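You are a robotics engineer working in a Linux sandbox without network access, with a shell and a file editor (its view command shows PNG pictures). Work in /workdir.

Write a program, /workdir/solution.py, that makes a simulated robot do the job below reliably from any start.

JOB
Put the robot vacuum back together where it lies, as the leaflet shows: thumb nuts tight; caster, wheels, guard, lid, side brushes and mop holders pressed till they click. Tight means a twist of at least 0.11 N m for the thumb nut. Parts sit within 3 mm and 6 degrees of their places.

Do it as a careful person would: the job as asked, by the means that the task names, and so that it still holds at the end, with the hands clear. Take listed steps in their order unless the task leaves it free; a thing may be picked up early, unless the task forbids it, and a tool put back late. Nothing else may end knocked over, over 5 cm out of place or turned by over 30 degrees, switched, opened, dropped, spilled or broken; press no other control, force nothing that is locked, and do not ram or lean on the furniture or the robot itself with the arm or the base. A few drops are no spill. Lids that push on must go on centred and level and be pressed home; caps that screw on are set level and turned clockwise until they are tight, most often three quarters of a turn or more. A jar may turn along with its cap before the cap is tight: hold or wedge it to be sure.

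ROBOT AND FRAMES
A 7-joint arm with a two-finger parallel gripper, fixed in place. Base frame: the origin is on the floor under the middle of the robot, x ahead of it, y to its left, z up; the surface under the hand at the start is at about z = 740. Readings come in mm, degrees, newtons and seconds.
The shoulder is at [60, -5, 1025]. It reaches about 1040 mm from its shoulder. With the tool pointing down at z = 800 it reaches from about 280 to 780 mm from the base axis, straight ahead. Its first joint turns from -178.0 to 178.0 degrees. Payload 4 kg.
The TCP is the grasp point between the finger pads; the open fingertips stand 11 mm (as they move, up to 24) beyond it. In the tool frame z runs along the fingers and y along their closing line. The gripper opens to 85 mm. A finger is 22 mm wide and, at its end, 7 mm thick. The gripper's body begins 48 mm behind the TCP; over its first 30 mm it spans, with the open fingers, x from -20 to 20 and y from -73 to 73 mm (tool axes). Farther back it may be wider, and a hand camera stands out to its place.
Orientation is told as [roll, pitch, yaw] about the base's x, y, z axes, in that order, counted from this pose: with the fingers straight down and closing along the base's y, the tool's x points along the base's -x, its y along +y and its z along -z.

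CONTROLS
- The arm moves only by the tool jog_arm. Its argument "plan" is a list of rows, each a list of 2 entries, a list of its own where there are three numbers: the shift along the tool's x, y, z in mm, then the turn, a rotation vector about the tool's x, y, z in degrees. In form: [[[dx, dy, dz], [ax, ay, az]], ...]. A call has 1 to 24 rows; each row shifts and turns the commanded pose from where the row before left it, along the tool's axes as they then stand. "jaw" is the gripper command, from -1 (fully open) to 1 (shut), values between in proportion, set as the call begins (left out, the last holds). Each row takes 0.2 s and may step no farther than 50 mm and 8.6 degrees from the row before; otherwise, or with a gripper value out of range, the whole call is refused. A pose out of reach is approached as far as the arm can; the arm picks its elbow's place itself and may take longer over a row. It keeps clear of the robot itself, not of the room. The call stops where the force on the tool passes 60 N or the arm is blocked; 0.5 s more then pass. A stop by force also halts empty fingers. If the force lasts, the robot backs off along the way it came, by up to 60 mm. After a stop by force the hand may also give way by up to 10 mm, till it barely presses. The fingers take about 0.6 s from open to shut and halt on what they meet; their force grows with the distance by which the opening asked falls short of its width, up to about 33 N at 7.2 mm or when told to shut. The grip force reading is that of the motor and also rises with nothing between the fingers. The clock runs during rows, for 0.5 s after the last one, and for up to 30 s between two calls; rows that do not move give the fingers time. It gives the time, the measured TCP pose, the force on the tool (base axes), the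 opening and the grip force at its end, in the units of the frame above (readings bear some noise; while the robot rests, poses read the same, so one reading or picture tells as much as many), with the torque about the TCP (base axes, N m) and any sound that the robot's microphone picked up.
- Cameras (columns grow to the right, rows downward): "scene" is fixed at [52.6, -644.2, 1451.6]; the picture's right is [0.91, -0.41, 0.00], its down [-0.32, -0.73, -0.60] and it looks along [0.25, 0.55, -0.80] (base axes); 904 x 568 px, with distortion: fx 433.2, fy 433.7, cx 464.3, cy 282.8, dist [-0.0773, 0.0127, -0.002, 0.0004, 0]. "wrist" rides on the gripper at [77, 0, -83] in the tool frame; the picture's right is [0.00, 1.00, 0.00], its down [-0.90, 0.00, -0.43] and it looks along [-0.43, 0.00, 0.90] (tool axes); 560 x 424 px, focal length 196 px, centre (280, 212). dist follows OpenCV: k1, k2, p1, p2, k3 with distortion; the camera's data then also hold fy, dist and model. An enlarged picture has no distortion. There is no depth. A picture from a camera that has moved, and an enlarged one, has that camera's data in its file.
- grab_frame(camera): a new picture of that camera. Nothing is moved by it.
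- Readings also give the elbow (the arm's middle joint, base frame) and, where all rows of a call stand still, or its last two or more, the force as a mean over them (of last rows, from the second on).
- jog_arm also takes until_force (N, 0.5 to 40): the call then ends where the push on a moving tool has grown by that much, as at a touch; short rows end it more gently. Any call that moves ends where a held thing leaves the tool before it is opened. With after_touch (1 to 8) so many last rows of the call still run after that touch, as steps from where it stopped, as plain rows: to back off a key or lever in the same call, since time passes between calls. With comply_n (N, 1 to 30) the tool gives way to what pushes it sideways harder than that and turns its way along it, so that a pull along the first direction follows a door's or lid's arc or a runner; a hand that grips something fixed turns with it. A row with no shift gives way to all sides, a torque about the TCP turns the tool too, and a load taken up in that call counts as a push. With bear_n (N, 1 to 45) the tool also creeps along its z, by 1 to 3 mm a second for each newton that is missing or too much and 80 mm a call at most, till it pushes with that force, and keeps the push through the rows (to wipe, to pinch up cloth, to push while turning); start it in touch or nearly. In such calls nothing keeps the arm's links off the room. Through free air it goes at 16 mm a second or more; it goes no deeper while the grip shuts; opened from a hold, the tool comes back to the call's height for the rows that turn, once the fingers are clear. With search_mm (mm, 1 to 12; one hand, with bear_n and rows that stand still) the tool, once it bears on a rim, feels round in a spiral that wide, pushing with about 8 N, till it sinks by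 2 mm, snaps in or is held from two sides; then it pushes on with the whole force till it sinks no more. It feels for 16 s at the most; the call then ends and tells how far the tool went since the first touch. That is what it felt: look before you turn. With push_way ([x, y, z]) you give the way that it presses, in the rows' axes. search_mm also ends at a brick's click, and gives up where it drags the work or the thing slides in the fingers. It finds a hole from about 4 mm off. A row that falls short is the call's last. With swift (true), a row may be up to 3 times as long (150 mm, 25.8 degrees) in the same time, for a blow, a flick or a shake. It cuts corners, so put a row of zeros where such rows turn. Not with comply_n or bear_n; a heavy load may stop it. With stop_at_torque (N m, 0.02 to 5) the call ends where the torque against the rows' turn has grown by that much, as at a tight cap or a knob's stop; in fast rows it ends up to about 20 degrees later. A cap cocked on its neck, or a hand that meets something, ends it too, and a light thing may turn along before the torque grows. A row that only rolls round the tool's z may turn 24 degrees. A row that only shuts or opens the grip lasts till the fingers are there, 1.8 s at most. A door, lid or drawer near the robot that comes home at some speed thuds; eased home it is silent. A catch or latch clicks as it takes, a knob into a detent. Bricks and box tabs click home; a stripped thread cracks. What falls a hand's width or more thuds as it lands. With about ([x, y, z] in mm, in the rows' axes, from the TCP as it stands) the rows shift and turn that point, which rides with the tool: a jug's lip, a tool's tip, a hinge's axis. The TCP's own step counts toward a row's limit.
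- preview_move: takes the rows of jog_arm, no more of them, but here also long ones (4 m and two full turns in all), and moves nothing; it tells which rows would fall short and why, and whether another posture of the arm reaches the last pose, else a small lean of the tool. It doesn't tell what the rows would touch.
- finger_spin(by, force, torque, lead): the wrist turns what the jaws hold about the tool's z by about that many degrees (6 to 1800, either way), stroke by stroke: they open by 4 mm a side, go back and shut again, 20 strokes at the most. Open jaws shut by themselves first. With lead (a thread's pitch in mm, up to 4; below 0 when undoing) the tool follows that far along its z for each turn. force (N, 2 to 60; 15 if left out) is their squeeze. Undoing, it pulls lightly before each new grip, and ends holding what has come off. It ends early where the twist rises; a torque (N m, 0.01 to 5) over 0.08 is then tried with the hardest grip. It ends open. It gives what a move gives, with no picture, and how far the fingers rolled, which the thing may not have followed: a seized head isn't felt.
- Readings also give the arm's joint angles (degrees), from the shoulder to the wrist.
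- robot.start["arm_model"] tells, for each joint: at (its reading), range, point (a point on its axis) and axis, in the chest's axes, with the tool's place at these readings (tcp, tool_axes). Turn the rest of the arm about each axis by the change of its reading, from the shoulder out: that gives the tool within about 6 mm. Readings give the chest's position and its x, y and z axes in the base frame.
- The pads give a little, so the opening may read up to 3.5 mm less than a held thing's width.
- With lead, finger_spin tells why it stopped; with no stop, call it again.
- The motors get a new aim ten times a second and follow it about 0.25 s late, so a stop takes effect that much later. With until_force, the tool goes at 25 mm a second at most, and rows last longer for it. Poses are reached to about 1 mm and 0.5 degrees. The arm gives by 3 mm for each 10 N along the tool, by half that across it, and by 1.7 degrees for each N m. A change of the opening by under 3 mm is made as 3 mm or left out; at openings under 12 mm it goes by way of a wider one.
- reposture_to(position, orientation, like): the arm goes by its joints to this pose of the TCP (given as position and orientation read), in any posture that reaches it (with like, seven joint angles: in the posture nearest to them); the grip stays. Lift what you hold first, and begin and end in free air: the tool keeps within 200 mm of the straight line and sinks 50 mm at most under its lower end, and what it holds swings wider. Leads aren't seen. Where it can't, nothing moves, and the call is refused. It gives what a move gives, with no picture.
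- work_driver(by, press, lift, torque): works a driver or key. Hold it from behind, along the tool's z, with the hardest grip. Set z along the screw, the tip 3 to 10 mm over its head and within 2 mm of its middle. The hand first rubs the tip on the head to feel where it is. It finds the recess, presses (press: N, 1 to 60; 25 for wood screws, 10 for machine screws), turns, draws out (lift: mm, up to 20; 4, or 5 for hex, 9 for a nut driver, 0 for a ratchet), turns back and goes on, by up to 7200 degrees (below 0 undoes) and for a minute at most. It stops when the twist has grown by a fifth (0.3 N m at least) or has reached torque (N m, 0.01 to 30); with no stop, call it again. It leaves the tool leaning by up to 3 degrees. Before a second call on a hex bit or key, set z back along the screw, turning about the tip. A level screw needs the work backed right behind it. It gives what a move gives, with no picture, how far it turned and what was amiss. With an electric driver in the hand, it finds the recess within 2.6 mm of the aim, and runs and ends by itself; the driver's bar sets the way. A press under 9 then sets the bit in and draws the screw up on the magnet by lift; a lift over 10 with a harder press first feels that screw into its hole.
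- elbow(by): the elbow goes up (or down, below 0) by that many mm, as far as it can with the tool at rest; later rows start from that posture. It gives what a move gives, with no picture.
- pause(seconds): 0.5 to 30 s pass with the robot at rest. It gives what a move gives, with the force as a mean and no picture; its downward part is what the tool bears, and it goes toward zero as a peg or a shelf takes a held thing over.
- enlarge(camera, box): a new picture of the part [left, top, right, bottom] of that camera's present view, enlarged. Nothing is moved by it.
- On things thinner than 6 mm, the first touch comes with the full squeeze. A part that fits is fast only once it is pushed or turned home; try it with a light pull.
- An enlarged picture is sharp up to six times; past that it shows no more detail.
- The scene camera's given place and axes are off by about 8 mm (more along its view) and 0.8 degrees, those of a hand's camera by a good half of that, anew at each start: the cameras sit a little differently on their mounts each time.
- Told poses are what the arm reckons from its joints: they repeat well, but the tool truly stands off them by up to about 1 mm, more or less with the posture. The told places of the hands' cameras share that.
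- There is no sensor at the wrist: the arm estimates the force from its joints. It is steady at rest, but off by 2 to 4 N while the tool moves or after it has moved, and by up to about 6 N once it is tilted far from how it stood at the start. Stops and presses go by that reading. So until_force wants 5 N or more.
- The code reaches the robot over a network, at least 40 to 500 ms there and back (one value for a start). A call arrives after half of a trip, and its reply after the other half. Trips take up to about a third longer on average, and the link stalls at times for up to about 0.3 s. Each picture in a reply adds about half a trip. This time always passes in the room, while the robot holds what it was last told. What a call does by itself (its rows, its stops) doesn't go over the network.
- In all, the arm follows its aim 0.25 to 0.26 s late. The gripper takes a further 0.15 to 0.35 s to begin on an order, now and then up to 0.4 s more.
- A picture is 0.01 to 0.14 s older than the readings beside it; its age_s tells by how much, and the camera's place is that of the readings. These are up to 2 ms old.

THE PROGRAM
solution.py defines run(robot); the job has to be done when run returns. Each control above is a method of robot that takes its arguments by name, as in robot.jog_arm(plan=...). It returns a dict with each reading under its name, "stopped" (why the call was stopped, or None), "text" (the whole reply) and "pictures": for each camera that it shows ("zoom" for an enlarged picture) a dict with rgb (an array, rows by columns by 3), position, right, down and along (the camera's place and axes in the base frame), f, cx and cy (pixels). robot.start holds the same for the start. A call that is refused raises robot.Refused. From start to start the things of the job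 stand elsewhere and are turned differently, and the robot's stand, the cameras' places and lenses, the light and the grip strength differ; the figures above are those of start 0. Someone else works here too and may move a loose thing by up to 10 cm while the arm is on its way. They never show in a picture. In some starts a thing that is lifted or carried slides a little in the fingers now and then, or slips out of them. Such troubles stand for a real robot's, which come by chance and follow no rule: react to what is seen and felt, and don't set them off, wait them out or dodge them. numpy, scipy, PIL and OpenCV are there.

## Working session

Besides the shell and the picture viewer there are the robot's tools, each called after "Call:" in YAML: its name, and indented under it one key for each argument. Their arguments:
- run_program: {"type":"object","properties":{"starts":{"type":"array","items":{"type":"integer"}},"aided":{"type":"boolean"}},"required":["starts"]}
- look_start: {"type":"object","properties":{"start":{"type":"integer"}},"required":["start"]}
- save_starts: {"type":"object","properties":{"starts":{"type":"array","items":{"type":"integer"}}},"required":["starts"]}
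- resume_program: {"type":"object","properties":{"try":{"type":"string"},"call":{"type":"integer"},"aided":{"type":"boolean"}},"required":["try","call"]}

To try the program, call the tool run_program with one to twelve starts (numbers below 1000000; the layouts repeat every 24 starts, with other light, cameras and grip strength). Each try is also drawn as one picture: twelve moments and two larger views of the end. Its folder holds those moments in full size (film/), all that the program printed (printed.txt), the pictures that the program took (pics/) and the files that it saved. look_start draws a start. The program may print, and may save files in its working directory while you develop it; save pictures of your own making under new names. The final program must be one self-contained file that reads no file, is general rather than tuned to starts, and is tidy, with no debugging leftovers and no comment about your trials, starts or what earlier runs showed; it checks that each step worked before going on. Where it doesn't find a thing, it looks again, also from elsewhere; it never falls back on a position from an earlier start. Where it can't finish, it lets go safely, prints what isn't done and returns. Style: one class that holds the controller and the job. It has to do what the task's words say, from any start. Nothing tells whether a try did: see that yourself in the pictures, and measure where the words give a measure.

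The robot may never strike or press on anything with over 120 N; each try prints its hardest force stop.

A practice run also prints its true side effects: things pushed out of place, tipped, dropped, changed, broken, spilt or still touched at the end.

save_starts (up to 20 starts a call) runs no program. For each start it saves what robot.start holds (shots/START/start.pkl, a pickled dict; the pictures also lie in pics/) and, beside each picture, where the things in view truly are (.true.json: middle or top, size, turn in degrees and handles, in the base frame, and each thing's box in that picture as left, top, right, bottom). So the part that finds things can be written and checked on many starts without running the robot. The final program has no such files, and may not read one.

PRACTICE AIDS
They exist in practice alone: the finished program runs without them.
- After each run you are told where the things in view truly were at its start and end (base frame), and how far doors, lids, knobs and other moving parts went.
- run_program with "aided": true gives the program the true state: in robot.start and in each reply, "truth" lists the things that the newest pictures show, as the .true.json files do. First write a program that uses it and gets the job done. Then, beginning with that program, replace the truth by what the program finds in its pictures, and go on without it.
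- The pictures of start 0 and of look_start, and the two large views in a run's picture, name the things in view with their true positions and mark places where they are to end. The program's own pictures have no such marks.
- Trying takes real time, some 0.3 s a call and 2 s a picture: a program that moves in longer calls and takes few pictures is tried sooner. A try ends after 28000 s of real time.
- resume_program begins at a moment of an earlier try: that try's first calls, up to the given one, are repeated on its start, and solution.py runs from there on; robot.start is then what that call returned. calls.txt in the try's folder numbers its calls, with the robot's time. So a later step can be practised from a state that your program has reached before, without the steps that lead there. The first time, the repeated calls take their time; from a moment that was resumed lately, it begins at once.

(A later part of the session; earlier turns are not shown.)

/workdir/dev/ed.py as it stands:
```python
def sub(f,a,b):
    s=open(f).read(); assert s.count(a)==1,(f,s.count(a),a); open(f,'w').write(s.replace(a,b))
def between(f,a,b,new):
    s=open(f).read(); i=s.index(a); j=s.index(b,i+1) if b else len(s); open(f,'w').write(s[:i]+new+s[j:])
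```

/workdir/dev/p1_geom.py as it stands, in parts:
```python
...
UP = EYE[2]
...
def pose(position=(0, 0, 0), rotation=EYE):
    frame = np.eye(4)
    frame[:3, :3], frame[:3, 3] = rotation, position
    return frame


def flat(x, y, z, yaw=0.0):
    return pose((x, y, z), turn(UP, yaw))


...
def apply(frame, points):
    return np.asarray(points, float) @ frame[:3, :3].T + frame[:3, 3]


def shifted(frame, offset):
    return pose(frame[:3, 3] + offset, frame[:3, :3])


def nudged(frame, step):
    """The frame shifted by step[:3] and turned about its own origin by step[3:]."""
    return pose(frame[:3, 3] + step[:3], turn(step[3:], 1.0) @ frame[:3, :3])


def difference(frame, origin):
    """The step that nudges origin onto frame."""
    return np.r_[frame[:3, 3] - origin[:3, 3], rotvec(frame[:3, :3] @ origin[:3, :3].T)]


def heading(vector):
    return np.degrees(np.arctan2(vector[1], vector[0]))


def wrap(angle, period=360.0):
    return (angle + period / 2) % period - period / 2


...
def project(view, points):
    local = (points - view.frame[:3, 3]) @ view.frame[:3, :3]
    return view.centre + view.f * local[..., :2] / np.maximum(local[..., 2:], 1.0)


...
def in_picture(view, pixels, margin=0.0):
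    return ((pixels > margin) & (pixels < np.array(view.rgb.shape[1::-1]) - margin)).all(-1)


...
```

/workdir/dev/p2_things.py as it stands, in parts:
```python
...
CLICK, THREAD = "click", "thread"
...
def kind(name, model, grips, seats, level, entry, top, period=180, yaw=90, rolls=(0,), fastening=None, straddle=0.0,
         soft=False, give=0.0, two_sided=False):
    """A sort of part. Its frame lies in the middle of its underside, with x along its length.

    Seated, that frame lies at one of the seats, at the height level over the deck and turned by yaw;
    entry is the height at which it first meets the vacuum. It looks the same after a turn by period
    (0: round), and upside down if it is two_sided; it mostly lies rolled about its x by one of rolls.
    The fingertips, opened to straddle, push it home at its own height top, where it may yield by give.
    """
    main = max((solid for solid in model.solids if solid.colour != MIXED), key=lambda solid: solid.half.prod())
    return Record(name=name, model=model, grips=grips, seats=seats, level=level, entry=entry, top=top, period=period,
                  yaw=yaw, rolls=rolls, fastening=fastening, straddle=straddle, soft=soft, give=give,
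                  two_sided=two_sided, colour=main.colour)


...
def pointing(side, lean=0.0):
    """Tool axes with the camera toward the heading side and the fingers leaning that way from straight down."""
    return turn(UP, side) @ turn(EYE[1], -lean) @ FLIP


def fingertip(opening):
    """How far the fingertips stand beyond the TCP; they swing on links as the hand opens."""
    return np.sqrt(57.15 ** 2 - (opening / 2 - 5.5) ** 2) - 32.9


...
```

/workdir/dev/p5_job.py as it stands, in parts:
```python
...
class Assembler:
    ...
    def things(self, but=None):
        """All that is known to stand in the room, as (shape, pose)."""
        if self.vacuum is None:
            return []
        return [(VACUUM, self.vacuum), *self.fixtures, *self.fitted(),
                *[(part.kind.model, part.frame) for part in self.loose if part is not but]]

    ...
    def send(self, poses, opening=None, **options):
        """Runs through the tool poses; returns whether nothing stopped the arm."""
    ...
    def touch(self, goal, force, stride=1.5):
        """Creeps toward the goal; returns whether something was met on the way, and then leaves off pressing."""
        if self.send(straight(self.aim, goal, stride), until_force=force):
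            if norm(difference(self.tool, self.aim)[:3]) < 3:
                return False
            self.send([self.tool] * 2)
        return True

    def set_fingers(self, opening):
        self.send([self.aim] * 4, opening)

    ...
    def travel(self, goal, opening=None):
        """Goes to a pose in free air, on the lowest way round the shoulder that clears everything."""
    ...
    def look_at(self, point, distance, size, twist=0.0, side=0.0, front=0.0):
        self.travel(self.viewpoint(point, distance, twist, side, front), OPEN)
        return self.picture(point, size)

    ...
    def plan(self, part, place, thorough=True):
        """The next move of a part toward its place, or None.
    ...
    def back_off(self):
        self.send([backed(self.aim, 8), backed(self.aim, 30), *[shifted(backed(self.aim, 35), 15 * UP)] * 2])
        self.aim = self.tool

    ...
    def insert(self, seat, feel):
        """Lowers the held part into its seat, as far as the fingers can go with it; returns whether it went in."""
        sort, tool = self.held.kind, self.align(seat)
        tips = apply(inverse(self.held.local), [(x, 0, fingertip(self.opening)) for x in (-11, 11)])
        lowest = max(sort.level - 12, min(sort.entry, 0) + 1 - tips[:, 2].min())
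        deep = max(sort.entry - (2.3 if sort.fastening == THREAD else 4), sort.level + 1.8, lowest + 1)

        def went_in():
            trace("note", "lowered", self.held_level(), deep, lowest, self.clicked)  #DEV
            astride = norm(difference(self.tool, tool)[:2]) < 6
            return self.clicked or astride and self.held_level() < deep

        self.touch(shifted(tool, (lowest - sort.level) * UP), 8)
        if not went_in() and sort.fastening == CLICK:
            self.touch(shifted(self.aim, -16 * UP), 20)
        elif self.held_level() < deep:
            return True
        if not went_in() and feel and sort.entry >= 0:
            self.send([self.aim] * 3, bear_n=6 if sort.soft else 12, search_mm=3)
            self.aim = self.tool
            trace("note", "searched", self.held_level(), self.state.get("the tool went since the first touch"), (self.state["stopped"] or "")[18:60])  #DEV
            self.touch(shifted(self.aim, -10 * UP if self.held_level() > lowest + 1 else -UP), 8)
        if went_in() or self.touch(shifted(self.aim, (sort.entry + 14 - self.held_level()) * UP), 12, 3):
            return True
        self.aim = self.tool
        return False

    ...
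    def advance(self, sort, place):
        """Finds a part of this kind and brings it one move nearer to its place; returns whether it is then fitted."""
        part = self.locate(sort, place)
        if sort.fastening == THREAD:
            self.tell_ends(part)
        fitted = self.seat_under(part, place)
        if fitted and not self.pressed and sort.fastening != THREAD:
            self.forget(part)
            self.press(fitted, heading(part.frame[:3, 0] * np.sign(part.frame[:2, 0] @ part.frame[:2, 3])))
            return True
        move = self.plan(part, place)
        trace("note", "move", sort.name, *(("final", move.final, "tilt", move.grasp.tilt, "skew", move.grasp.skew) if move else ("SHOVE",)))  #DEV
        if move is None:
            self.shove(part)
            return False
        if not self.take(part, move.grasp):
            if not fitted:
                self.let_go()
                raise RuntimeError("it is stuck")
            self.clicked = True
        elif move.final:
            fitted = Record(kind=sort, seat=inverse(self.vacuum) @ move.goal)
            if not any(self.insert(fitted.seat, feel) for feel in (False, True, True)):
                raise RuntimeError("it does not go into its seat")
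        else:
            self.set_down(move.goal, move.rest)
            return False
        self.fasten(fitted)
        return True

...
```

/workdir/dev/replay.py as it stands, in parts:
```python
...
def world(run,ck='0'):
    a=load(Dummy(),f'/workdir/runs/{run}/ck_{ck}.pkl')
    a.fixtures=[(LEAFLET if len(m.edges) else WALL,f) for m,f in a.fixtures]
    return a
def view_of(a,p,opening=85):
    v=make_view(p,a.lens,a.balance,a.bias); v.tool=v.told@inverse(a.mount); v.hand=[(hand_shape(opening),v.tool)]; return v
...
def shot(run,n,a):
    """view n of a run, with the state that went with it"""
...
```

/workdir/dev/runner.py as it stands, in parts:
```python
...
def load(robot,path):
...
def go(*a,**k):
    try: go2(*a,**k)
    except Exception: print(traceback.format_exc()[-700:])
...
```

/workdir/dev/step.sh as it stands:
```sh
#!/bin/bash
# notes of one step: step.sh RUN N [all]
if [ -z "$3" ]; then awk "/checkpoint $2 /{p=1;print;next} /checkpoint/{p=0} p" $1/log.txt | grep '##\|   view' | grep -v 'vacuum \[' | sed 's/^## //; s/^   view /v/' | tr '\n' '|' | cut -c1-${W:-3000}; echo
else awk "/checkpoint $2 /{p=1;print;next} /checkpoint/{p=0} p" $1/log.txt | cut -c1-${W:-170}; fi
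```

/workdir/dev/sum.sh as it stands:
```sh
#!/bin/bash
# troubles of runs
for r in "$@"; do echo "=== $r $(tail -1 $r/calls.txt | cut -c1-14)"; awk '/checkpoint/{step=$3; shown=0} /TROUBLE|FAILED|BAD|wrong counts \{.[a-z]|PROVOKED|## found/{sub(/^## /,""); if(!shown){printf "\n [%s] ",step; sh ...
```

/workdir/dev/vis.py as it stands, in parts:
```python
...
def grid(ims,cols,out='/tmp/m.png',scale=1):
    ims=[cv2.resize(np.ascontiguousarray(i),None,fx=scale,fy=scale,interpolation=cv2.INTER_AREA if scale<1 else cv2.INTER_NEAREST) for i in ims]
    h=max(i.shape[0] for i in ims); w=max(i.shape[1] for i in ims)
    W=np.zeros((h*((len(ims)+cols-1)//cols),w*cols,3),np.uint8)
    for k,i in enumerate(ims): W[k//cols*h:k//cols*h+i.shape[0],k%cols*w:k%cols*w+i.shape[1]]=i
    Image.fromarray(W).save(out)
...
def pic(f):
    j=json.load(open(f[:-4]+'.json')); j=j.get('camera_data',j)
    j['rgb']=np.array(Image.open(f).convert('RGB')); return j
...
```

```bash
cd /workdir; W=170 dev/sum.sh runs/024_* | cut -c1-330
```

```text
=== runs/024_start49 1936 3361.2 s 

 [] wrong counts {'battery cover': 2, 'foam filter': 4}; 
 [1] PROVOKED ball caster; !slip; found [628.05 267.75 755.43] [-1.00 0.02 -0.07] 1.16; found [590.94 -337.60 754.57] [0.03 -1.00 -0.00] 1.18; 
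 [3] PROVOKED battery cover; !slip; found [741.76 144.40 740.02] [-0.00 0.00 1.00] 1.00; 
 [5] PROVOKED thumb nut; !slip; found [635.63 232.93 740.37] [0.08 0.00 1.00] 1.25; 
 [6] PROVOKED low brush roller; !slip; found [569.96 22.13 793.00] [0.01 1.00 -0.01] 1.33; !slip; found [578.77 21.66 806.94] [-0.00 -0.01 -1.00] 1.29; !the fingers did not close on it; found [592.73 21.31 793.08] [-0.00 1.00 0.00] 1.31; found [622.90 282.13 752.43] [-0.01 1.00 0.03] 1.09; found [472.22 490.76 752.71] [0.01 -1.0
 [9] PROVOKED foam filter; !slip; found [487.32 -19.53 811.59] [-0.08 0.22 0.97] 1.32; 
 [12] PROVOKED side brush; !slip; found [503.89 -265.15 739.86] [0.00 0.00 1.00] 1.32; 
 [14] PROVOKED drive wheel; !slip; found [579.59 171.44 804.86] [0.01 -0.00 1.00] 1.06; 
 [15] !slip; found [516.68 294.56 756.99] [-0.00 1.00 0.01] 1.12; PROVOKED drive wheel; !slip; found [580.22 -85.11 809.56] [0.27 0.89 0.37] 1.09; 
 [16] PROVOKED mop holder; !slip; found [692.67 -328.05 739.50] [0.00 0.01 1.00] 1.28; 
 [18] PROVOKED mop pad; !slip; found [643.20 -28.12 817.93] [-0.30 0.20 0.93] 1.37; 
=== runs/024_start50 2074 4894.0 s 

 [] wrong counts {'foam filter': 3}; 
 [0] PROVOKED water cartridge; !slip; found [466.50 -188.46 805.97] [0.01 0.01 1.00] 1.42; 
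 [1] PROVOKED ball caster; !slip; found [444.36 497.05 755.59] [1.00 -0.02 -0.01] 1.24; 
 [5] PROVOKED low thumb nut; !slip; found [547.53 -83.84 816.90] [0.00 -0.00 1.00] 1.35; 
 [6] PROVOKED brush roller; !slip; found [457.70 108.68 827.63] [-0.01 0.01 -1.00] 1.32; found [503.88 253.49 753.61] [-0.00 1.00 0.08] 1.21; found [596.61 204.72 766.76] [0.00 0.26 -0.97] 1.24; found [383.10 479.26 766.80] [-0.00 0.26 -0.97] 1.27; !slip; found [514.86 262.02 754.29] [0.00 -1.00 0.02] 1.21; found [596.77 237.06 
 [8] PROVOKED dust cassette; !slip; !it is not to be seen; FAILED it is not to be seen; 
 [9] PROVOKED low foam filter; !slip; found [471.37 -153.85 794.61] [0.00 -0.57 0.82] 0.75; found [569.92 656.09 751.87] [-0.04 -0.46 0.89] 0.77; !it no longer lies where it was seen; found [365.20 -19.54 793.96] [0.00 0.00 1.00] 0.91; !the hand cannot get at it; found [484.43 103.92 790.14] [0.00 0.79 0.61] 1.04; !slip; found [
=== runs/024_start51 1627 3040.3 s 

 [] wrong counts {'ball caster': 0}; 
 [1] !the fingers did not close on it; found [554.41 131.79 753.88] [-1.00 0.01 0.02] 1.14; found [460.57 299.63 755.11] [-0.00 1.00 0.01] 1.22; PROVOKED low ball caster; !slip; found [537.63 -35.60 787.49] [-0.00 0.00 1.00] 1.29; 
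 [2] PROVOKED battery pack; !slip; found [520.31 29.04 806.15] [0.00 -0.01 1.00] 1.41; 
 [3] PROVOKED low battery cover; !slip; found [485.36 -35.53 806.29] [0.01 0.01 1.00] 1.24; 
 [4] PROVOKED thumb nut; !slip; found [525.59 64.39 806.27] [-0.01 0.01 1.00] 1.31; 
 [5] PROVOKED thumb nut; !slip; found [508.02 -12.79 809.95] [0.00 -0.05 1.00] 1.33; 
 [10] !slip; found [346.38 -69.23 815.95] [-0.00 0.02 1.00] 1.34; 
 [11] PROVOKED low cassette lid; 
 [12] PROVOKED side brush; !slip; found [406.86 -611.37 740.63] [0.00 -0.00 1.00] 1.32; 
 [13] PROVOKED side brush; !slip; found [543.93 -228.53 754.95] [-0.01 0.00 -1.00] 1.18; found [336.10 -407.85 755.59] [0.02 0.01 -1.00] 1.19; found [322.30 -502.26 740.13] [0.01 0.02 1.00] 1.33; 
 [14] !slip; found [490.25 265.34 739.25] [-0.01 0.01 1.00] 1.14; PROVOKED low drive wheel; !slip; found [403.72 89.28 776.37] [-0.03 -0.02 1.00] 0.93; 
 [15] PROVOKED drive wheel; !slip; found [516.48 42.23 814.50] [-0.20 -0.14 0.97] 1.09; 
 [16] PROVOKED mop holder; !slip; found [442.69 -32.30 816.98] [-0.12 -0.15 0.98] 1.39; 
 [17] PROVOKED low mop holder; !slip; found [303.28 -121.30 812.07] [-0.16 -0.02 0.99] 1.37; 
 [18] PROVOKED mop pad; !slip; found [493.40 -275.61 740.87] [-0.01 -0.00 1.00] 1.26; 
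=== runs/024_start53 1531 3499.8 s 

 [1] PROVOKED ball caster; !slip; found [482.91 129.73 755.34] [0.00 1.00 0.01] 1.28; 
 [3] PROVOKED battery cover; !slip; found [612.26 122.44 740.67] [-0.01 -0.02 1.00] 1.31; 
 [7] PROVOKED low roller guard; !slip; found [466.92 -77.43 803.72] [-0.01 -0.00 1.00] 0.96; 
 [8] PROVOKED low dust cassette; !slip; found [344.00 -77.21 829.37] [-0.00 -0.51 -0.86] 1.09; !it no longer lies where it was seen; found [344.21 -80.45 829.48] [0.01 0.51 -0.86] 1.03; !the fingers did not close on it; found [342.28 -78.98 795.49] [0.00 -0.63 0.78] 1.47; 
 [9] PROVOKED foam filter; !slip; found [387.63 -153.66 811.66] [0.12 0.04 0.99] 1.17; 
 [10] PROVOKED low pleated filter; !slip; found [358.47 -77.77 787.79] [-0.01 0.01 1.00] 1.23; 
 [11] PROVOKED low cassette lid; !slip; found [358.39 -77.82 805.23] [0.00 -0.00 1.00] 1.18; 
 [16] PROVOKED mop holder; !slip; found [423.76 -441.61 740.62] [-0.00 -0.00 1.00] 1.33; 
 [17] PROVOKED mop holder; !slip; found [431.47 -375.43 756.88] [0.01 0.00 -1.00] 1.37; found [341.36 -392.56 740.88] [0.00 0.00 1.00] 1.32; 
=== runs/024_start58 1404 2851.1 s 

 [4] !slip; found [363.40 329.38 750.75] [1.00 -0.09 0.02] 1.29; found [439.72 350.20 739.89] [-0.05 -0.00 1.00] 1.23; PROVOKED thumb nut; !slip; found [582.45 -24.58 739.70] [0.00 -0.00 1.00] 1.04; 
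 [5] found [269.50 11.48 739.97] [0.02 0.03 1.00] 1.30; PROVOKED thumb nut; !slip; found [268.33 12.66 740.11] [-0.06 -0.05 1.00] 1.29; 
 [6] PROVOKED low brush roller; !slip; found [467.65 -175.89 797.18] [-0.01 0.71 0.71] 1.30; found [429.18 326.97 739.71] [-0.00 -0.01 1.00] 1.20; 
 [8] PROVOKED dust cassette; !slip; found [370.53 -211.05 805.97] [0.00 0.01 1.00] 1.33; 
 [9] PROVOKED foam filter; !slip; found [441.80 -427.51 740.01] [-0.00 0.08 1.00] 1.39; 
 [10] PROVOKED low pleated filter; !slip; found [369.18 -178.03 787.45] [-0.00 -0.00 1.00] 1.30; 
 [12] !slip; found [437.30 -593.74 739.53] [-0.01 0.00 1.00] 1.32; 
 [13] PROVOKED low side brush; !slip; found [576.05 -279.49 807.17] [0.02 -0.01 1.00] 1.25; 
 [17] PROVOKED mop holder; !slip; found [523.44 -429.38 740.06] [-0.01 -0.00 1.00] 1.39; 
 [19] PROVOKED mop pad; !slip; found [629.72 -401.67 740.39] [-0.03 0.01 1.00] 1.22; 
=== runs/024_start59 1238 2561.7 s 

 [] wrong counts {'battery cover': 3}; 
 [1] !slip; found [319.90 500.89 754.54] [-0.00 1.00 0.01] 1.23; 
 [4] PROVOKED low thumb nut; !slip; found [500.94 15.34 815.67] [-0.00 -0.00 1.00] 1.34; 
 [5] PROVOKED thumb nut; !slip; found [547.51 -8.74 805.57] [0.04 -0.03 1.00] 1.32; 
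 [6] PROVOKED low brush roller; !slip; found [421.99 -37.19 778.43] [-0.00 0.01 1.00] 1.34; 
 [9] PROVOKED foam filter; !slip; found [380.26 -273.19 739.59] [0.01 0.05 1.00] 1.37; 
 [10] PROVOKED pleated filter; !slip; found [430.93 -274.37 742.12] [-0.02 -0.05 1.00] 1.41; 
 [14] !slip; found [570.03 197.69 758.59] [0.02 1.00 -0.02] 1.25; PROVOKED drive wheel; !slip; found [498.83 277.01 758.10] [-0.00 1.00 -0.03] 1.27; 
```

```bash
cd /workdir; W=3500 dev/step.sh runs/024_start49 6; echo; W=1500 dev/step.sh runs/024_start50 8; echo; W=1200 dev/step.sh runs/024_start58 13;echo;  W=1200 dev/step.sh runs/024_start59 12; W=800 dev/step.sh runs/024_start59 13; echo; W=1500 dev/step.sh runs/024_start51 1
```

```text
#### checkpoint 6 call 589|deck 0.96 [-0.26 -0.16 0.14 -0.00 0.00 0.05]|v99|located brush roller [402.38 401.79 739.10] 1.00 1.72|v100|move brush roller final True tilt 0 skew 0|v101|approach [-0.07 0.24 0.02 -0.00 0.00 -0.10] 0.93|gripped brush roller 26 26.70 34.50 [-0.49 -0.83 0.02]|hold [-0.15 -0.27 -0.07 -0.02 -0.28 -0.17] 0.84|v102|hold [-0.03 0.01 -0.02 0.00 -0.00 0.06] 0.94|v103|v104|PROVOKED low brush roller|TROUBLE brush roller it slipped out of the fingers|v105|v106|on deck? -2.60 -2.89 4.13 5.66|any 8|found brush roller [569.96 22.13 793.00] [0.01 1.00 -0.01] 1.33|v107|move brush roller final False tilt 255 skew 0|v108|approach [0.89 -0.41 0.00 -0.00 0.00 0.46] 0.80|gripped brush roller 22.30 22.10 38.10 [0.69 -0.21 1.60]|TROUBLE brush roller it slipped out of the fingers|v109|v110|on deck? -2.10 -5.60 3.06 7.35|any 9|found brush roller [578.77 21.66 806.94] [-0.00 -0.01 -1.00] 1.29|v111|move brush roller final False tilt 60 skew 0|v112|approach [0.85 3.21 -0.04 -0.00 0.00 -0.29] 0.61|gripped brush roller 27.60 19.10 0.70 [0.26 -0.51 0.05]|TROUBLE brush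 roller the fingers did not close on it|v113|v114|on deck? -2.44 -5.11 3.05 7.38|any 10|found brush roller [592.73 21.31 793.08] [-0.00 1.00 0.00] 1.31|v115|move brush roller final False tilt 255 skew 0|v116|approach [0.65 -0.59 -0.00 -0.00 0.00 -0.65] 0.97|gripped brush roller 22.30 22.10 39.10 [0.83 0.08 1.07]|hold [0.25 -0.16 0.02 0.02 0.08 0.26] 0.88|v117|hold [-0.62 0.22 -0.05 -0.03 -0.27 -0.32] 1.00|v118|set down -0.62|v119|v120|on deck? 42.26 220.36 0.76 24.10|on table? [631.05 270.10 754.12]|any 11|found brush roller [622.90 282.13 752.43] [-0.01 1.00 0.03] 1.09|v121|move brush roller final False tilt 285 skew 0|v122|approach [-0.04 0.18 0.00 -0.00 0.00 0.09] 0.97|gripped brush roller 25.00 26.70 38.10 [-0.21 -0.26 0.26]|hold [0.24 -0.01 -0.03 -0.02 -0.09 0.12] 0.89|v123|hold [0.18 -0.09 0.03 -0.00 0.10 0.11] 1.00|v124|set down -2.41|v125|v126|on table? [480.55 479.48 754.12]|any 12|found brush roller [472.22 490.76 752.71] [0.01 -1.00 0.03] 1.21|v127|move brush roller final False tilt 105 skew 0|v128|approach [-0.05 0.33 -0.01 0.00 -0.00 -0.01] 0.80|gripped brush roller 25.00 26.10 35.10 [0.10 0.13 -0.16]|TROUBLE brush roller it slipped out of the fingers|v129|v130|on table? [481.19 476.81 754.12]|any 13|found brush roller [469.56 485.31 752.70] [-0.00 1.00 0.05] 1.12|v131|move brush roller final False tilt 285 skew 0|v132|approach [0.17 -0.61 -0.02 0.00 -0.00 0.02] 0.63|gripped brush roller 25.00 26.40 37.40 [0.38 -0.06 -0.06]|hold [0.14 0.00 -0.03 -0.01 -0.09 0.19] 0.75|v133|hold [0.11 -0.20 0.02 -0.01 0.02 0.08] 0.73|v134|set down -2.76|v135|v136|on deck? 65.01 217.02 0.71 23.31|on table? [646.47 254.87 754.12]|any 14|found brush roller [644.78 248.14 765.42] [-0.00 0.26 -0.97] 1.15|v137|move brush roller final False tilt 270 skew 0|v138|approach [0.47 0.35 0.02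 -0.00 0.00 -0.19] 0.88|gripped brush roller 25.00 26.10 35.60 [-0.14 -0.25 -0.54]|hold [0.07 0.19 -0.10 -0.01 -0.26 -0.34] 0.88|v139|hold [0.03 -0.04 0.01 -0.01 0.14 -0.19] 0.90|v140|set down 0.91|v141|v142|on deck? 20.43 233.63 7.24 4.05|on table? [598.48 323.60 754.12]|any 15|found brush roller [602.65 320.77 765.98] [-0.01 0.27 -0.96] 1.20|v143|move brush roller final False tilt 315 skew 0|v144|approach [0.35 0.33 -0.01 -0.00 -0.00 -0.26] 0.68|gripped brush roller 25.00 26.70 37.30 [-0.00 -0.07 0.25]|hold [1.25 -0.60 2.61 0.03 1.08 -0.02] 0.83|v145|TROUBLE brush roller it slipped out of the fingers|v146|


#### checkpoint 8 call 806|deck 0.96 [0.07 0.00 -0.00 0.00 -0.00 -0.01]|v150|located dust cassette [329.82 -279.00 739.90] 1.00 1.73|v151|move dust cassette final True tilt 0 skew 0|v152|approach [-0.08 -0.09 -0.01 0.00 0.00 -0.19] 0.99|gripped dust cassette 56 56.00 33.50 [-0.61 -0.18 -0.13]|hold [0.04 0.20 -0.02 0.03 -0.15 0.02] 0.96|v153|PROVOKED dust cassette|TROUBLE dust cassette it slipped out of the fingers|v154|v155|v156|v157|v158|v159|v160|v161|v162|v163|v164|v165|v166|v167|forget foam filter 0.13 0.06|v168|v169|v170|v171|v172|v173|v174|v175|v176|v177|v178|v179|v180|v181|v182|v183|v184|forget foam filter 0.30 0.28|v185|v186|v187|v188|v189|v190|v191|v192|v193|v194|v195|v196|v197|v198|v199|v200|TROUBLE dust cassette it is not to be seen|FAILED it is not to be seen|


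#### checkpoint 13 call 988|deck 0.78 [0.31 -0.54 -0.39 -0.00 -0.00 -0.01]|v194|located side brush [673.61 -619.75 740.21] 1.00 1.81|v195|move side brush final False tilt 30 skew 0|v196|approach [-0.33 0.03 -0.01 -0.00 0.00 0.02] 1.00|gripped side brush 26 26.00 26.80 [0.29 -0.04 0.32]|hold [-0.62 -0.13 -0.07 -0.01 0.03 -0.08] 0.83|v197|hold [0.05 0.10 -0.00 0.00 0.03 0.02] 0.83|v198|set down -0.43|v199|located side brush [445.31 308.12 740.21] 1.00 1.85|v200|move side brush final True tilt 0 skew 0|v201|approach [-0.25 0.09 -0.00 0.00 0.00 0.05] 0.88|gripped side brush 26 25.50 23.40 [0.16 0.03 0.44]|hold [-0.11 -0.15 -0.02 0.01 0.01 -0.10] 0.96|v202|hold [0.03 0.00 0.01 0.01 0.01 -0.08] 0.93|v203|v204|PROVOKED low side brush|TROUBLE side brush it slipped out of the fingers|v205|v206|on deck? 96.25 -105.15 9.56 0.91|any 14|found side brush [576.05 -279.49 807.17] [0.02 -0.01 1.00] 1.25|v207|pushed 0.01 True|


#### checkpoint 12 call 807|deck 0.91 [-0.01 0.34 -0.13 -0.00 -0.00 0.00]|v169|located side brush [481.41 -571.20 740.01] 1.00 1.88|v170|move side brush final True tilt 0 skew 0|v171|approach [-0.18 -0.00 -0.00 -0.00 0.00 0.07] 0.89|gripped side brush 26 26.00 29.50 [-0.26 -0.02 0.73]|hold [-0.56 0.01 -0.05 0.00 0.02 -0.03] 0.88|v172|hold [-0.19 0.02 -0.03 0.00 -0.01 -0.02] 0.69|v173|v174|hold [0.03 0.00 -0.00 0.00 0.01 -0.01] 0.71|v175|v176|lowered 1.05 5 -4.63 False|pushed 0.28 True|

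#### checkpoint 13 call 840|deck 0.89 [0.19 -0.18 -0.03 0.00 -0.00 -0.03]|v177|located side brush [687.82 -492.26 740.01] 1.00 1.81|v178|move side brush final True tilt 15 skew 0|v179|approach [-0.10 0.09 -0.00 -0.00 0.00 -0.36] 0.90|gripped side brush 26 26.00 29.80 [0.17 -0.44 -0.06]|hold [-0.07 0.01 -0.01 -0.01 -0.01 0.03] 0.98|v180|hold [0.13 0.03 0.29 -0.06 2.17 -0.00] 0.92|v181|v182|hold [0.04 0.03 -0.00 -0.02 0.03 0.05] 0.96|v183|v184|lowered 2.07 5 -4.40 False|pushed 0.38 True|


#### checkpoint 1 call 134|deck 0.93 [0.29 0.02 -0.17 -0.00 0.00 -0.03]|v24|v25|v26|v27|v28|v29|v30|v31|v32|located ball caster [440.71 238.94 754.97] -0.00 1.68|v33|move ball caster final False tilt -90 skew 0|v34|approach [0.13 -0.05 0.01 -0.00 0.00 0.03] 0.93|gripped ball caster 30 30.10 41.80 [0.04 0.00 0.17]|hold [-0.08 0.01 -0.04 0.02 0.01 0.03] 0.94|v35|hold [-0.01 0.08 -0.06 -0.01 -0.01 -0.02] 0.99|v36|set down 0.30|v37|located ball caster [615.24 106.81 754.97] 0.00 1.82|v38|move ball caster final False tilt 60 skew 0|v39|approach [0.52 -0.22 0.02 0.00 -0.00 -0.27] 0.94|gripped ball caster 30 21.10 0.00 [0.67 0.47 -0.39]|TROUBLE ball caster the fingers did not close on it|v40|v41|on deck? 132.55 164.89 -14.77 7.26|on deck? 139.37 91.98 -11.85 112.34|on deck? 73.93 -13.09 346.26 32193.18|on deck? 115.34 99.90 47.79 11.60|any 1|on deck? 139.79 68.62 -62.95 44.22|on deck? 84.07 -8.36 231.73 433.70|on deck? 61.66 39.62 204.47 227.00|on deck? 66.29 9.55 217.91 305.09|on deck? 65.02 -8.22 258.35 538.58|on table? [539.70 143.27 754.91]|any 2|found ball caster [554.41 131.79 753.88] [-1.00 0.01 0.02] 1.14|v42|move ball caster final False tilt -90 skew 0|v43|approach [0.06 0.01 0.00 -0.00 -0.00 0.04] 0.78|gripped ball caster 30 30.10 42.50 [-0.12 0.40 -0.16]|hold [-0.05 -0.04 -0.01 -0.00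 0.05 -0.04] 0.91|v44|hold [-0.15 -0.02 -1.55 0.01 3.61 0.03] 0.96|v45|set down 0.51|v46|v47|on deck? 39.28 40.14 217.22 154.41|on deck? 41.82 -23.69 240.07 389.66|on deck? 0.32 9.11 187.60 12
```

```bash
cd /workdir/dev; cat replay.py; cat vis.py | head -40; grep -n "checkpoint 1[2-9]\|checkpoint 20" ../runs/024_start59/log.txt; ls ../runs/024_start59/pics | tail -3; grep -n "enlarge" ../runs/024_start59/calls.txt | awk -F: '$1>835' | awk '{printf "%s ",$1}' | sed 's/[0-9]*://g' | cut -c1-600
```

```text
import sys,os,time; sys.path.insert(0,'/workdir/dev'); os.makedirs('/tmp/rp',exist_ok=True); os.chdir('/tmp/rp')
from vis import *
from runner import *
import p3_sight,p5_job
class Dummy: start={}; Refused=KeyError
def world(run,ck='0'):
    a=load(Dummy(),f'/workdir/runs/{run}/ck_{ck}.pkl')
    a.fixtures=[(LEAFLET if len(m.edges) else WALL,f) for m,f in a.fixtures]
    return a
def view_of(a,p,opening=85):
    v=make_view(p,a.lens,a.balance,a.bias); v.tool=v.told@inverse(a.mount); v.hand=[(hand_shape(opening),v.tool)]; return v
def tiles(run,a):
    return [pic(f) for f in sorted(glob.glob(f'/workdir/runs/{run}/pics/*_zoom.png')) if int(os.path.basename(f)[:3])<=a.robot.n+1][13:]
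_IDX={}
def shot(run,n,a):
    """view n of a run, with the state that went with it"""
    d=pickle.load(open(f'/workdir/runs/{run}/v%03d.pkl'%n,'rb'))
    if run not in _IDX:
        fs=sorted(glob.glob(f'/workdir/runs/{run}/pics/*_zoom.json'),key=lambda f:int(os.path.basename(f).split('_')[0])); js=[json.load(open(f)) for f in fs]; js=[j.get('camera_data',j) for j in js]
        _IDX[run]=fs,np.array([[*j['position'],j['f'],j['cx'],j['cy']] for j in js])
    fs,K=_IDX[run]; k=np.abs(K-np.r_[d['told'][:3,3]+a.bias,d['f'],d['centre']]).sum(1).argmin()
    v=view_of(a,pic(fs[k][:-4]+'png'),d['opening'])
    v.index=k; v.files=fs
    a.vacuum=d['vacuum']; a.loose=[Record(kind=BY[n],frame=f,trust=1.5) for n,f in d['loose']]; a.seated=[Record(kind=BY[n],seat=f) for n,f in d['seated']]
    a.held=d['held'] and Record(kind=BY[d['held'][0]],local=d['held'][1])
    return v
import sys,pickle,glob; sys.path.insert(0,'/workdir/dev')
from p3_sight import *
from PIL import Image
PAL=np.array([(150,100,50),(30,30,30),(230,230,230),(255,0,0),(255,255,0),(0,200,0),(0,150,150),(100,200,255),(0,0,255),(160,0,255),(0,0,0),(255,128,128),(90,90,90)],np.uint8)
PAL=np.vstack([PAL,PAL//3+(0,30,60)]).astype(np.uint8)
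def grid(ims,cols,out='/tmp/m.png',scale=1):
    ims=[cv2.resize(np.ascontiguousarray(i),None,fx=scale,fy=scale,interpolation=cv2.INTER_AREA if scale<1 else cv2.INTER_NEAREST) for i in ims]
    h=max(i.shape[0] for i in ims); w=max(i.shape[1] for i in ims)
    W=np.zeros((h*((len(ims)+cols-1)//cols),w*cols,3),np.uint8)
    for k,i in enumerate(ims): W[k//cols*h:k//cols*h+i.shape[0],k%cols*w:k%cols*w+i.shape[1]]=i
    Image.fromarray(W).save(out)
def data(s): return pickle.load(open(f'/workdir/runs/009_start{s}/data.pkl','rb'))
def overlay(view,things,scale=1,others=()):
    im=cv2.resize(view.rgb,None,fx=scale,fy=scale,interpolation=cv2.INTER_CUBIC)
    for m,f in things:
        if not len(m.edges): continue
        p,_,rim=visible_edges(view,m,f,others)
        for q,r in zip(project(view,p)*scale-.5,rim): cv2.circle(im,(int(round(q[0]*16)),int(round(q[1]*16))),12,(255,0,255) if r else (0,255,0),-1,cv2.LINE_AA,4)
    return im
import json,os
def pic(f):
    j=json.load(open(f[:-4]+'.json')); j=j.get('camera_data',j)
    j['rgb']=np.array(Image.open(f).convert('RGB')); return j
def zooms(run): return [pic(f) for f in sorted(glob.glob(f'/workdir/runs/{run}/pics/*_zoom.png'))]
1033:#### checkpoint 12 call 807
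1077:#### checkpoint 13 call 840
1122:#### checkpoint 14 call 874
1347:#### checkpoint 15 call 1041
1425:#### checkpoint 16 call 1101
1474:#### checkpoint 17 call 1137
1520:#### checkpoint 18 call 1170
1564:#### checkpoint 19 call 1203
1607:#### checkpoint 20 call 1235
987_zoom.png
992_zoom.json
992_zoom.png
843 846 849 850 853 858 862 863 865 866 878 881 884 885 890 900 903 906 909 912 916 921 926 931 940 941 944 949 956 959 962 965 968 972 975 980 983 991 992 997 1002 1007 1017 1018 1021 1026 1029 1030 1032 1033 1044 1047 1051 1052 1056 1061 1065 1073 1074 1077 1082 1087 1088 1090 1091 1104 1107 1111 1112 1115 1120 1124 1125 1127 1128 1140 1143 1146 1147 1150 1155 1158 1159 1161 1162 1173 1176 1179 1180 1183 1188 1192 1193 1195 1196 1206 1209 1212 1213 1216 1221 1224 1225 1227 1228 1238 
```

```bash
cd /workdir/dev; cat > brushyaw.py <<'E'
"""yaw errors of the two brushes in the deck pictures after steps 12..19"""
from replay import *
import re
for run in sys.argv[1:]:
    if not os.path.exists(f'/workdir/runs/{run}/ck_20.pkl'): continue
    cks={int(a):int(b) for a,b in re.findall(r'checkpoint (\d+) call (\d+)',open(f'/workdir/runs/{run}/log.txt').read())}
    fs=sorted(glob.glob(f'/workdir/runs/{run}/pics/*_zoom.png'),key=lambda f:int(os.path.basename(f).split('_')[0]))
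    num=[int(os.path.basename(f).split('_')[0]) for f in fs]; txt=[]
    for step in (13,14,15,16,20):
        a=world(run,step); k=next(i for i,n in enumerate(num) if n>cks[step]); vs=[view_of(a,pic(f)) for f in fs[k:k+2]]; out=[]
        for p in a.seated:
            if p.kind.name=='side brush':
                F=a.vacuum@p.seat; oth=[t for t in a.things() if t[0] is not p.kind.model]
                fr,s=max((fit(vs,p.kind.model,F@flat(0,0,0,y),(1,1,.3,.1,.1,6),oth,(2.5,1.5,.8,.5)) for y in range(-60,60,10)),key=lambda r:r[1])
                out.append('%.0f(%.1f)'%(wrap(difference(fr,F)[5],120),s))
        txt.append(f'{step}: '+' '.join(out))
    print(run,' | '.join(txt))
E
python brushyaw.py 024_start59 024_start58 024_start51 024_start53 024_start49; ls ../runs | grep '^01[6-8]' | tr '\n' ' '
```

```text
024_start59 13: -60(0.0) | 14: -60(0.0) -60(0.0) | 15: -60(0.0) -60(0.0) | 16: 12(0.8) 3(0.7) | 20: 13(0.7) 3(0.7)
024_start58 13: 10(0.2) | 14: -60(0.0) -60(0.0) | 15: -60(0.0) -60(0.0) | 16: 10(0.6) 2(0.7) | 20: 11(0.7) 2(0.7)
024_start51 13: 18(0.2) | 14: -60(0.0) -60(0.0) | 15: 60(0.0) 60(0.0) | 16: 1(0.8) -60(0.0) | 20: -1(0.6) 0(0.7)
024_start53 13: -21(0.2) | 14: 8(0.5) 59(0.2) | 15: 60(0.0) -9(0.4) | 16: 0(0.5) 1(0.7) | 20: -0(0.5) -0(0.7)
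024_start49 13: -8(0.2) | 14: 60(0.0) -20(0.1) | 15: 11(0.5) 60(0.0) | 16: -1(0.7) 1(0.7) | 20: 60(0.0) 0(0.9)
016_start7 017_start26 017_start27 017_start29 017_start32 017_start33 017_start34 017_start35 017_start36 017_start37 017_start38 017_start39 017_start40 018_start26 018_start29 018_start32 018_start33 018_start35 018_start38 
```

```bash
cd /workdir/dev; cat > brushyaw.py <<'E'
"""yaw errors of the two brushes in all pictures from step 13 on"""
from replay import *
import re
for run in sys.argv[1:]:
    if not os.path.exists(f'/workdir/runs/{run}/ck_20.pkl'): continue
    cks={int(a):int(b) for a,b in re.findall(r'checkpoint (\d+) call (\d+)',open(f'/workdir/runs/{run}/log.txt').read())}
    fs=sorted(glob.glob(f'/workdir/runs/{run}/pics/*_zoom.png'),key=lambda f:int(os.path.basename(f).split('_')[0]))
    a=world(run,20); print(run,{k:v for k,v in cks.items() if k>11}); rows=[[],[]]
    for f in fs:
        n=int(os.path.basename(f).split('_')[0])
        if n<cks[13]-12: continue
        v=view_of(a,pic(f))
        for row,p in zip(rows,[p for p in a.seated if p.kind.name=='side brush']):
            F=a.vacuum@p.seat
            if not in_picture(v,project(v,F[:3,3]),30): continue
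            fr,s=max((fit([v],p.kind.model,F@flat(0,0,0,y),(1,1,.3,.1,.1,6),(),(2.5,1.5,.8,.5)) for y in range(-24,25,12)),key=lambda r:r[1])
            if s>0.55: row.append('%d:%.0f'%(n,wrap(difference(fr,F)[5],120)))
    for r in rows: print('   ',' '.join(r))
E
python brushyaw.py 024_start59; sed -n 1062,1077p ../runs/024_start59/log.txt | cut -c1-170
```

```text
024_start59 {12: 807, 13: 840, 14: 874, 15: 1041, 16: 1101, 17: 1137, 18: 1170, 19: 1203, 20: 1235}
    902:13 906:11 938:12 941:10 944:12 960:11 964:12 967:14 1001:12 1017:11 1024:11 1069:12 1080:11 1107:12 1110:13 1168:13 1171:13 1204:12 1207:13 1238:13 1271:12 1274:13 1304:13
    938:2 941:2 960:2 964:2 1017:3 1021:2 1107:3 1110:3 1168:3 1171:1 1204:3 1207:2 1210:2 1238:2 1241:3 1271:3 1274:2 1304:3
   view 174
   t1850 [517.20 70.30 854.10] lean 0 F [-0.10 -0.30 -1.40] w 25.70 29.30 j3 2 j7 -22 err 0.2  
## hold [0.03 0.00 -0.00 0.00 0.01 -0.01] 0.71
   view 175
## vacuum [-0.03 -0.02 -0.08 -0.00 -0.00 0.04] 0.96
   view 176
   t1853 [516.70 69.70 847.10] lean 0 F [1.40 -3.00 -0.70] w 25.70 29.80 j3 2 j7 -22 err 0.7  
   t1856 [516.90 70.00 836.20] lean 0 F [0.80 -1.20 -0.40] w 25.70 28.80 j3 2 j7 -22 err 5.7 stopped in row 12: TOUCH 
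## lowered 1.05 5 -4.63 False
   t1858 [517.00 70.00 836.20] lean 0 F [1.10 -1.10 -1.10] w 35.50 0.00 j3 2 j7 -22 err 0.1  
   t1860 [516.80 70.10 886.00] lean 0 F [-0.40 -0.40 -0.70] w 35.50 0.10 j3 2 j7 -22 err 0.3  
   t1861 [516.40 70.00 867.60] lean 0 F [0.60 -0.90 -3.00] w 0.00 24.30 j3 2 j7 -22 err 0.6  
   t1866 [515.70 70.40 845.20] lean 0 F [-1.40 -1.70 1.50] w 0.00 20.20 j3 2 j7 -22 err 32.3 stopped in row 18: TOUCH {'heard': 'snap'}
## pushed 0.28 True
   t1867 [516.50 70.50 867.30] lean 0 F [2.40 -0.90 -3.40] w 0.00 23.90 j3 2 j7 -22 err 0.7  
#### checkpoint 13 call 840
```

```bash
cd /workdir; cat > solution.py <<'E'
import sys; sys.path.insert(0,'/workdir/dev')
from runner import *
def run(robot):
    a=load(robot,'/workdir/runs/024_start59/ck_20.pkl'); a.state=robot.start; a.aim=a.tool
    p=[p for p in a.seated if p.kind.name=='side brush'][0]; F=a.vacuum@p.seat
    def yaw():
        v=a.look_at(F[:3,3],240,150)
        fr,s=max((fit([v],p.kind.model,F@flat(0,0,0,y),(1,1,.3,.1,.1,6),(),(2.5,1.5,.8,.5)) for y in range(-60,60,10)),key=lambda r:r[1])
        print('yaw',wrap(difference(fr,F)[5],120),s); return wrap(difference(fr,F)[5],120)
    y=yaw()
    tool=pose(apply(F,(0,0,11+fingertip(26)-PAD_INSET)),pointing(heading(F[:3,3]-a.arm.shoulder)))
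    a.travel(shifted(tool,40*UP),38); a.touch(tool,10,4); a.set_fingers(17); print(a.opening,a.state['finger_force'],a.state['moment'])
    a.send([nudged(a.aim,(0,0,0,0,0,-y*k/8)) for k in range(1,9)],stop_at_torque=0.15); print(a.state['stopped'],a.state['moment'],a.state.get('heard'))
    a.set_fingers(38); a.back_off(); yaw()
E
tail -4 runs/024_start59/calls.txt
```

```text
1235 2556.9 s jog_arm
1236 2560.1 s jog_arm
1237 2561.4 s jog_arm
1238 2561.7 s enlarge
```

Call:
resume_program:
  try: "024_start59"
  call: 1238
  aided: true

```text
start 59: the program ran to its end; ended at 2583 s after 13 calls; force stops 1, the hardest at 64 N; side effects: none; picture: runs/025_start59/film.png
truly, at the start (base frame, mm): robot vacuum middle [421.0, -37.0, 780.0], turned -89.0 degrees; battery pack middle [656.0, 344.0, 755.0], turned -98.0 degrees; battery cover middle [460.0, 236.0, 747.0], turned 77.0 degrees; brush roller middle [257.0, 317.0, 754.0], turned -93.0 degrees; water cartridge middle [574.0, -538.0, 756.0], turned 69.0 degrees; dust cassette middle [281.0, -291.0, 760.0], turned 55.0 degrees; foam filter middle [380.0, -273.0, 746.0], turned -85.0 degrees; pleated filter middle [338.0, -587.0, 747.0], turned 1.0 degrees; mop pad middle [710.0, -305.0, 747.0], turned 99.0 degrees; mop pad middle [615.0, -391.0, 747.0], turned 155.0 degrees; thumb nut middle [724.0, 320.0, 746.0], turned -43.0 degrees; thumb nut middle [569.0, 298.0, 746.0], turned -96.0 degrees; ball caster middle [293.0, 499.0, 755.0], turned -75.0 degrees; drive wheel middle [572.0, 193.0, 758.0], turned -61.0 degrees; drive wheel middle [392.0, 493.0, 758.0], turned -58.0 degrees; roller guard middle [347.0, 299.0, 748.0], turned -85.0 degrees
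truly, at the end (base frame, mm): robot vacuum middle [421.0, -37.0, 780.0], turned -89.0 degrees; battery cover middle [502.0, -36.0, 813.0], turned 91.0 degrees; brush roller middle [422.0, -37.0, 793.0], turned 91.0 degrees; water cartridge middle [364.0, -38.0, 800.0], turned 91.0 degrees; dust cassette middle [313.0, -39.0, 786.0], turned 91.0 degrees; mop pad middle [337.0, -132.0, 817.0], turned 129.0 degrees; mop pad middle [333.0, 55.0, 817.0], turned -158.0 degrees; thumb nut middle [501.0, 15.0, 816.0], turned -96.0 degrees; thumb nut middle [502.0, -87.0, 816.0], turned 70.0 degrees; ball caster middle [553.0, -35.0, 807.0], turned 1.0 degrees; drive wheel middle [419.0, 90.0, 807.0], turned -89.0 degrees; drive wheel middle [424.0, -164.0, 807.0], turned 91.0 degrees; roller guard middle [421.0, -37.0, 810.0], turned 91.0 degrees; side brush middle [510.0, 65.0, 814.0], turned -137.0 degrees; side brush middle [526.0, -145.0, 814.0], turned -27.0 degrees; cassette lid middle [313.0, -39.0, 812.0], turned -89.0 degrees
yaw 12.076012032609015 0.9911111111111112
25.7 29.4 [-0.25, -0.15, 0.15]
stopped in row 2: the torque grew by the amount asked; the commanded pose is now the measured one [-0.15, 0.05, 0.02] None
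yaw 11.372547469713169 0.9631205673758866
```

```bash
cd /workdir; python - <<'E'
s=open('solution.py').read()
i=s.index("    a.send([nudged"); j=s.index("    a.set_fingers(38)")
s=s[:i]+"""    for k in range(6):
        a.send([nudged(a.aim,(0,0,0,0,0,-y/6))]*2); print(round(heading(a.tool[:3,0]),1),a.state['stopped'],a.state['moment'],a.state.get('heard'))
"""+s[j:]
open('solution.py','w').write(s)
E
```

```text
(no output)
```

Call:
resume_program:
  try: "024_start59"
  call: 1238
  aided: true

```text
start 59: the program ran to its end; ended at 2590 s after 18 calls; force stops 0; side effects: none; picture: runs/026_start59/film.png
truly, at the start (base frame, mm): robot vacuum middle [421.0, -37.0, 780.0], turned -89.0 degrees; battery pack middle [656.0, 344.0, 755.0], turned -98.0 degrees; battery cover middle [460.0, 236.0, 747.0], turned 77.0 degrees; brush roller middle [257.0, 317.0, 754.0], turned -93.0 degrees; water cartridge middle [574.0, -538.0, 756.0], turned 69.0 degrees; dust cassette middle [281.0, -291.0, 760.0], turned 55.0 degrees; foam filter middle [380.0, -273.0, 746.0], turned -85.0 degrees; pleated filter middle [338.0, -587.0, 747.0], turned 1.0 degrees; mop pad middle [710.0, -305.0, 747.0], turned 99.0 degrees; mop pad middle [615.0, -391.0, 747.0], turned 155.0 degrees; thumb nut middle [724.0, 320.0, 746.0], turned -43.0 degrees; thumb nut middle [569.0, 298.0, 746.0], turned -96.0 degrees; ball caster middle [293.0, 499.0, 755.0], turned -75.0 degrees; drive wheel middle [572.0, 193.0, 758.0], turned -61.0 degrees; drive wheel middle [392.0, 493.0, 758.0], turned -58.0 degrees; roller guard middle [347.0, 299.0, 748.0], turned -85.0 degrees
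truly, at the end (base frame, mm): robot vacuum middle [421.0, -37.0, 780.0], turned -89.0 degrees; battery cover middle [502.0, -36.0, 813.0], turned 91.0 degrees; brush roller middle [422.0, -37.0, 793.0], turned 91.0 degrees; water cartridge middle [364.0, -38.0, 800.0], turned 91.0 degrees; dust cassette middle [313.0, -39.0, 786.0], turned 91.0 degrees; mop pad middle [337.0, -132.0, 817.0], turned 129.0 degrees; mop pad middle [333.0, 55.0, 817.0], turned -158.0 degrees; thumb nut middle [501.0, 15.0, 816.0], turned -96.0 degrees; thumb nut middle [502.0, -87.0, 816.0], turned 70.0 degrees; ball caster middle [553.0, -35.0, 807.0], turned 1.0 degrees; drive wheel middle [419.0, 90.0, 807.0], turned -89.0 degrees; drive wheel middle [424.0, -164.0, 807.0], turned 91.0 degrees; roller guard middle [421.0, -37.0, 810.0], turned 91.0 degrees; side brush middle [510.0, 65.0, 814.0], turned -137.0 degrees; side brush middle [526.0, -145.0, 814.0], turned -27.0 degrees; cassette lid middle [313.0, -39.0, 812.0], turned -89.0 degrees
yaw 11.633243690421693 0.9588652482269505
25.7 29.0 [0.02, 0.05, 0.31]
7.6 None [-0.04, 0.23, 0.6] None
5.7 None [0.09, 0.11, 0.52] None
3.9 None [0.14, 0.07, 0.59] None
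1.7 None [-0.13, 0.01, 0.37] None
-0.3 None [0.27, -0.22, 0.28] None
-2.1 None [0.25, -0.09, 0.18] None
yaw 11.991726935209584 0.9858156028368794
```

```bash
cd /workdir/dev; python - <<'E'
from ed import *
sub('p2_things.py',"two_sided=two_sided, colour=main.colour)","two_sided=two_sided, colour=main.colour, pegged=bool(fastening) and entry > 0)")
f='p5_job.py'
sub(f,'''        """Lowers the held part into its seat, as far as the fingers can go with it; returns whether it went in."""
''','''        """Lowers the held part into its seat, as far as the fingers can go with it; returns whether it went in.

        A part that clicks onto a peg is pushed home in the fingers, since it could turn once they let go.
        """
''')
sub(f,'''        if not went_in() and sort.fastening == CLICK:
            self.touch(shifted(self.aim, -16 * UP), 20)
''','''        if sort.fastening == CLICK and not (self.clicked if sort.pegged else went_in()):
            self.touch(shifted(self.aim, -16 * UP), 20)
''')
sub(f,"if fitted and not self.pressed and sort.fastening != THREAD:","if fitted and not self.pressed and not sort.pegged:")
E
cat > /tmp/t.py <<'E'
import sys; sys.path.insert(0,'/workdir/dev')
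from replay import *
run='024_start49'; ims=[]
for n in (107,121,127,131,137,143):
    a=world(run,6); v=shot(run,n,a); p=[p for p in a.loose if p.kind.name=='brush roller'][-1]
    t=time.time(); m=a.plan(p,(0,0)); T=p.frame@m.grasp.local; G=m.goal@m.grasp.local
    print(n,'up',p.frame[2,:3].round(2),'grip at',apply(m.grasp.local,(0,0,fingertip(m.grasp.width)-6)).round(0),'w',m.grasp.width,'take z-row',T[2,:3].round(2),'put',G[2,:3].round(2),'hang',m.goal[2,:3].round(2),'rest',m.rest[2,:3].round(2),'%.0fs'%(time.time()-t))
for n in (121,123,124,127,133,137): ims.append(np.array(Image.open(f'/workdir/runs/{run}/v%03d.jpg'%n)))
grid(ims,3,scale=0.75)
E
cd /tmp; python t.py
```

```text
107 up [ 0.01  1.   -0.01] grip at [-72.  16.  11.] w 22.3 take z-row [-0.25 -0.01 -0.97] put [ 0.    0.5  -0.87] hang [0.22 0.84 0.5 ] rest [ 0. -0.  1.] 17s
121 up [-0.01  1.    0.03] grip at [ 1. -2. 14.] w 25.0 take z-row [ 0.25  0.03 -0.97] put [ 0.    0.5  -0.87] hang [-0.22  0.84  0.5 ] rest [-0.  0.  1.] 1s
127 up [ 0.01 -1.    0.03] grip at [ 1. -2. 15.] w 25.0 take z-row [ 0.24 -0.23 -0.94] put [ 0.    0.26 -0.97] hang [ 0.25 -0.83  0.49] rest [-0. -0.  1.] 1s
131 up [-0.    1.    0.05] grip at [-1.  2. 15.] w 25.0 take z-row [ 0.25 -0.21 -0.94] put [ 0.    0.26 -0.97] hang [-0.25  0.83  0.49] rest [-0.  0.  1.] 1s
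137 up [-0.    0.26 -0.97] grip at [-0. -1. 19.] w 25.0 take z-row [ 0. -0. -1.] put [ 0.  0. -1.] hang [ 0.    0.26 -0.97] rest [ 0.    0.26 -0.97] 3s
143 up [-0.01  0.27 -0.96] grip at [-6.  3.  9.] w 25.0 take z-row [-0.67  0.25 -0.69] put [ 0.97 -0.   -0.26] hang [-0.87 -0.25  0.43] rest [-0. -0.  1.] 1s
```

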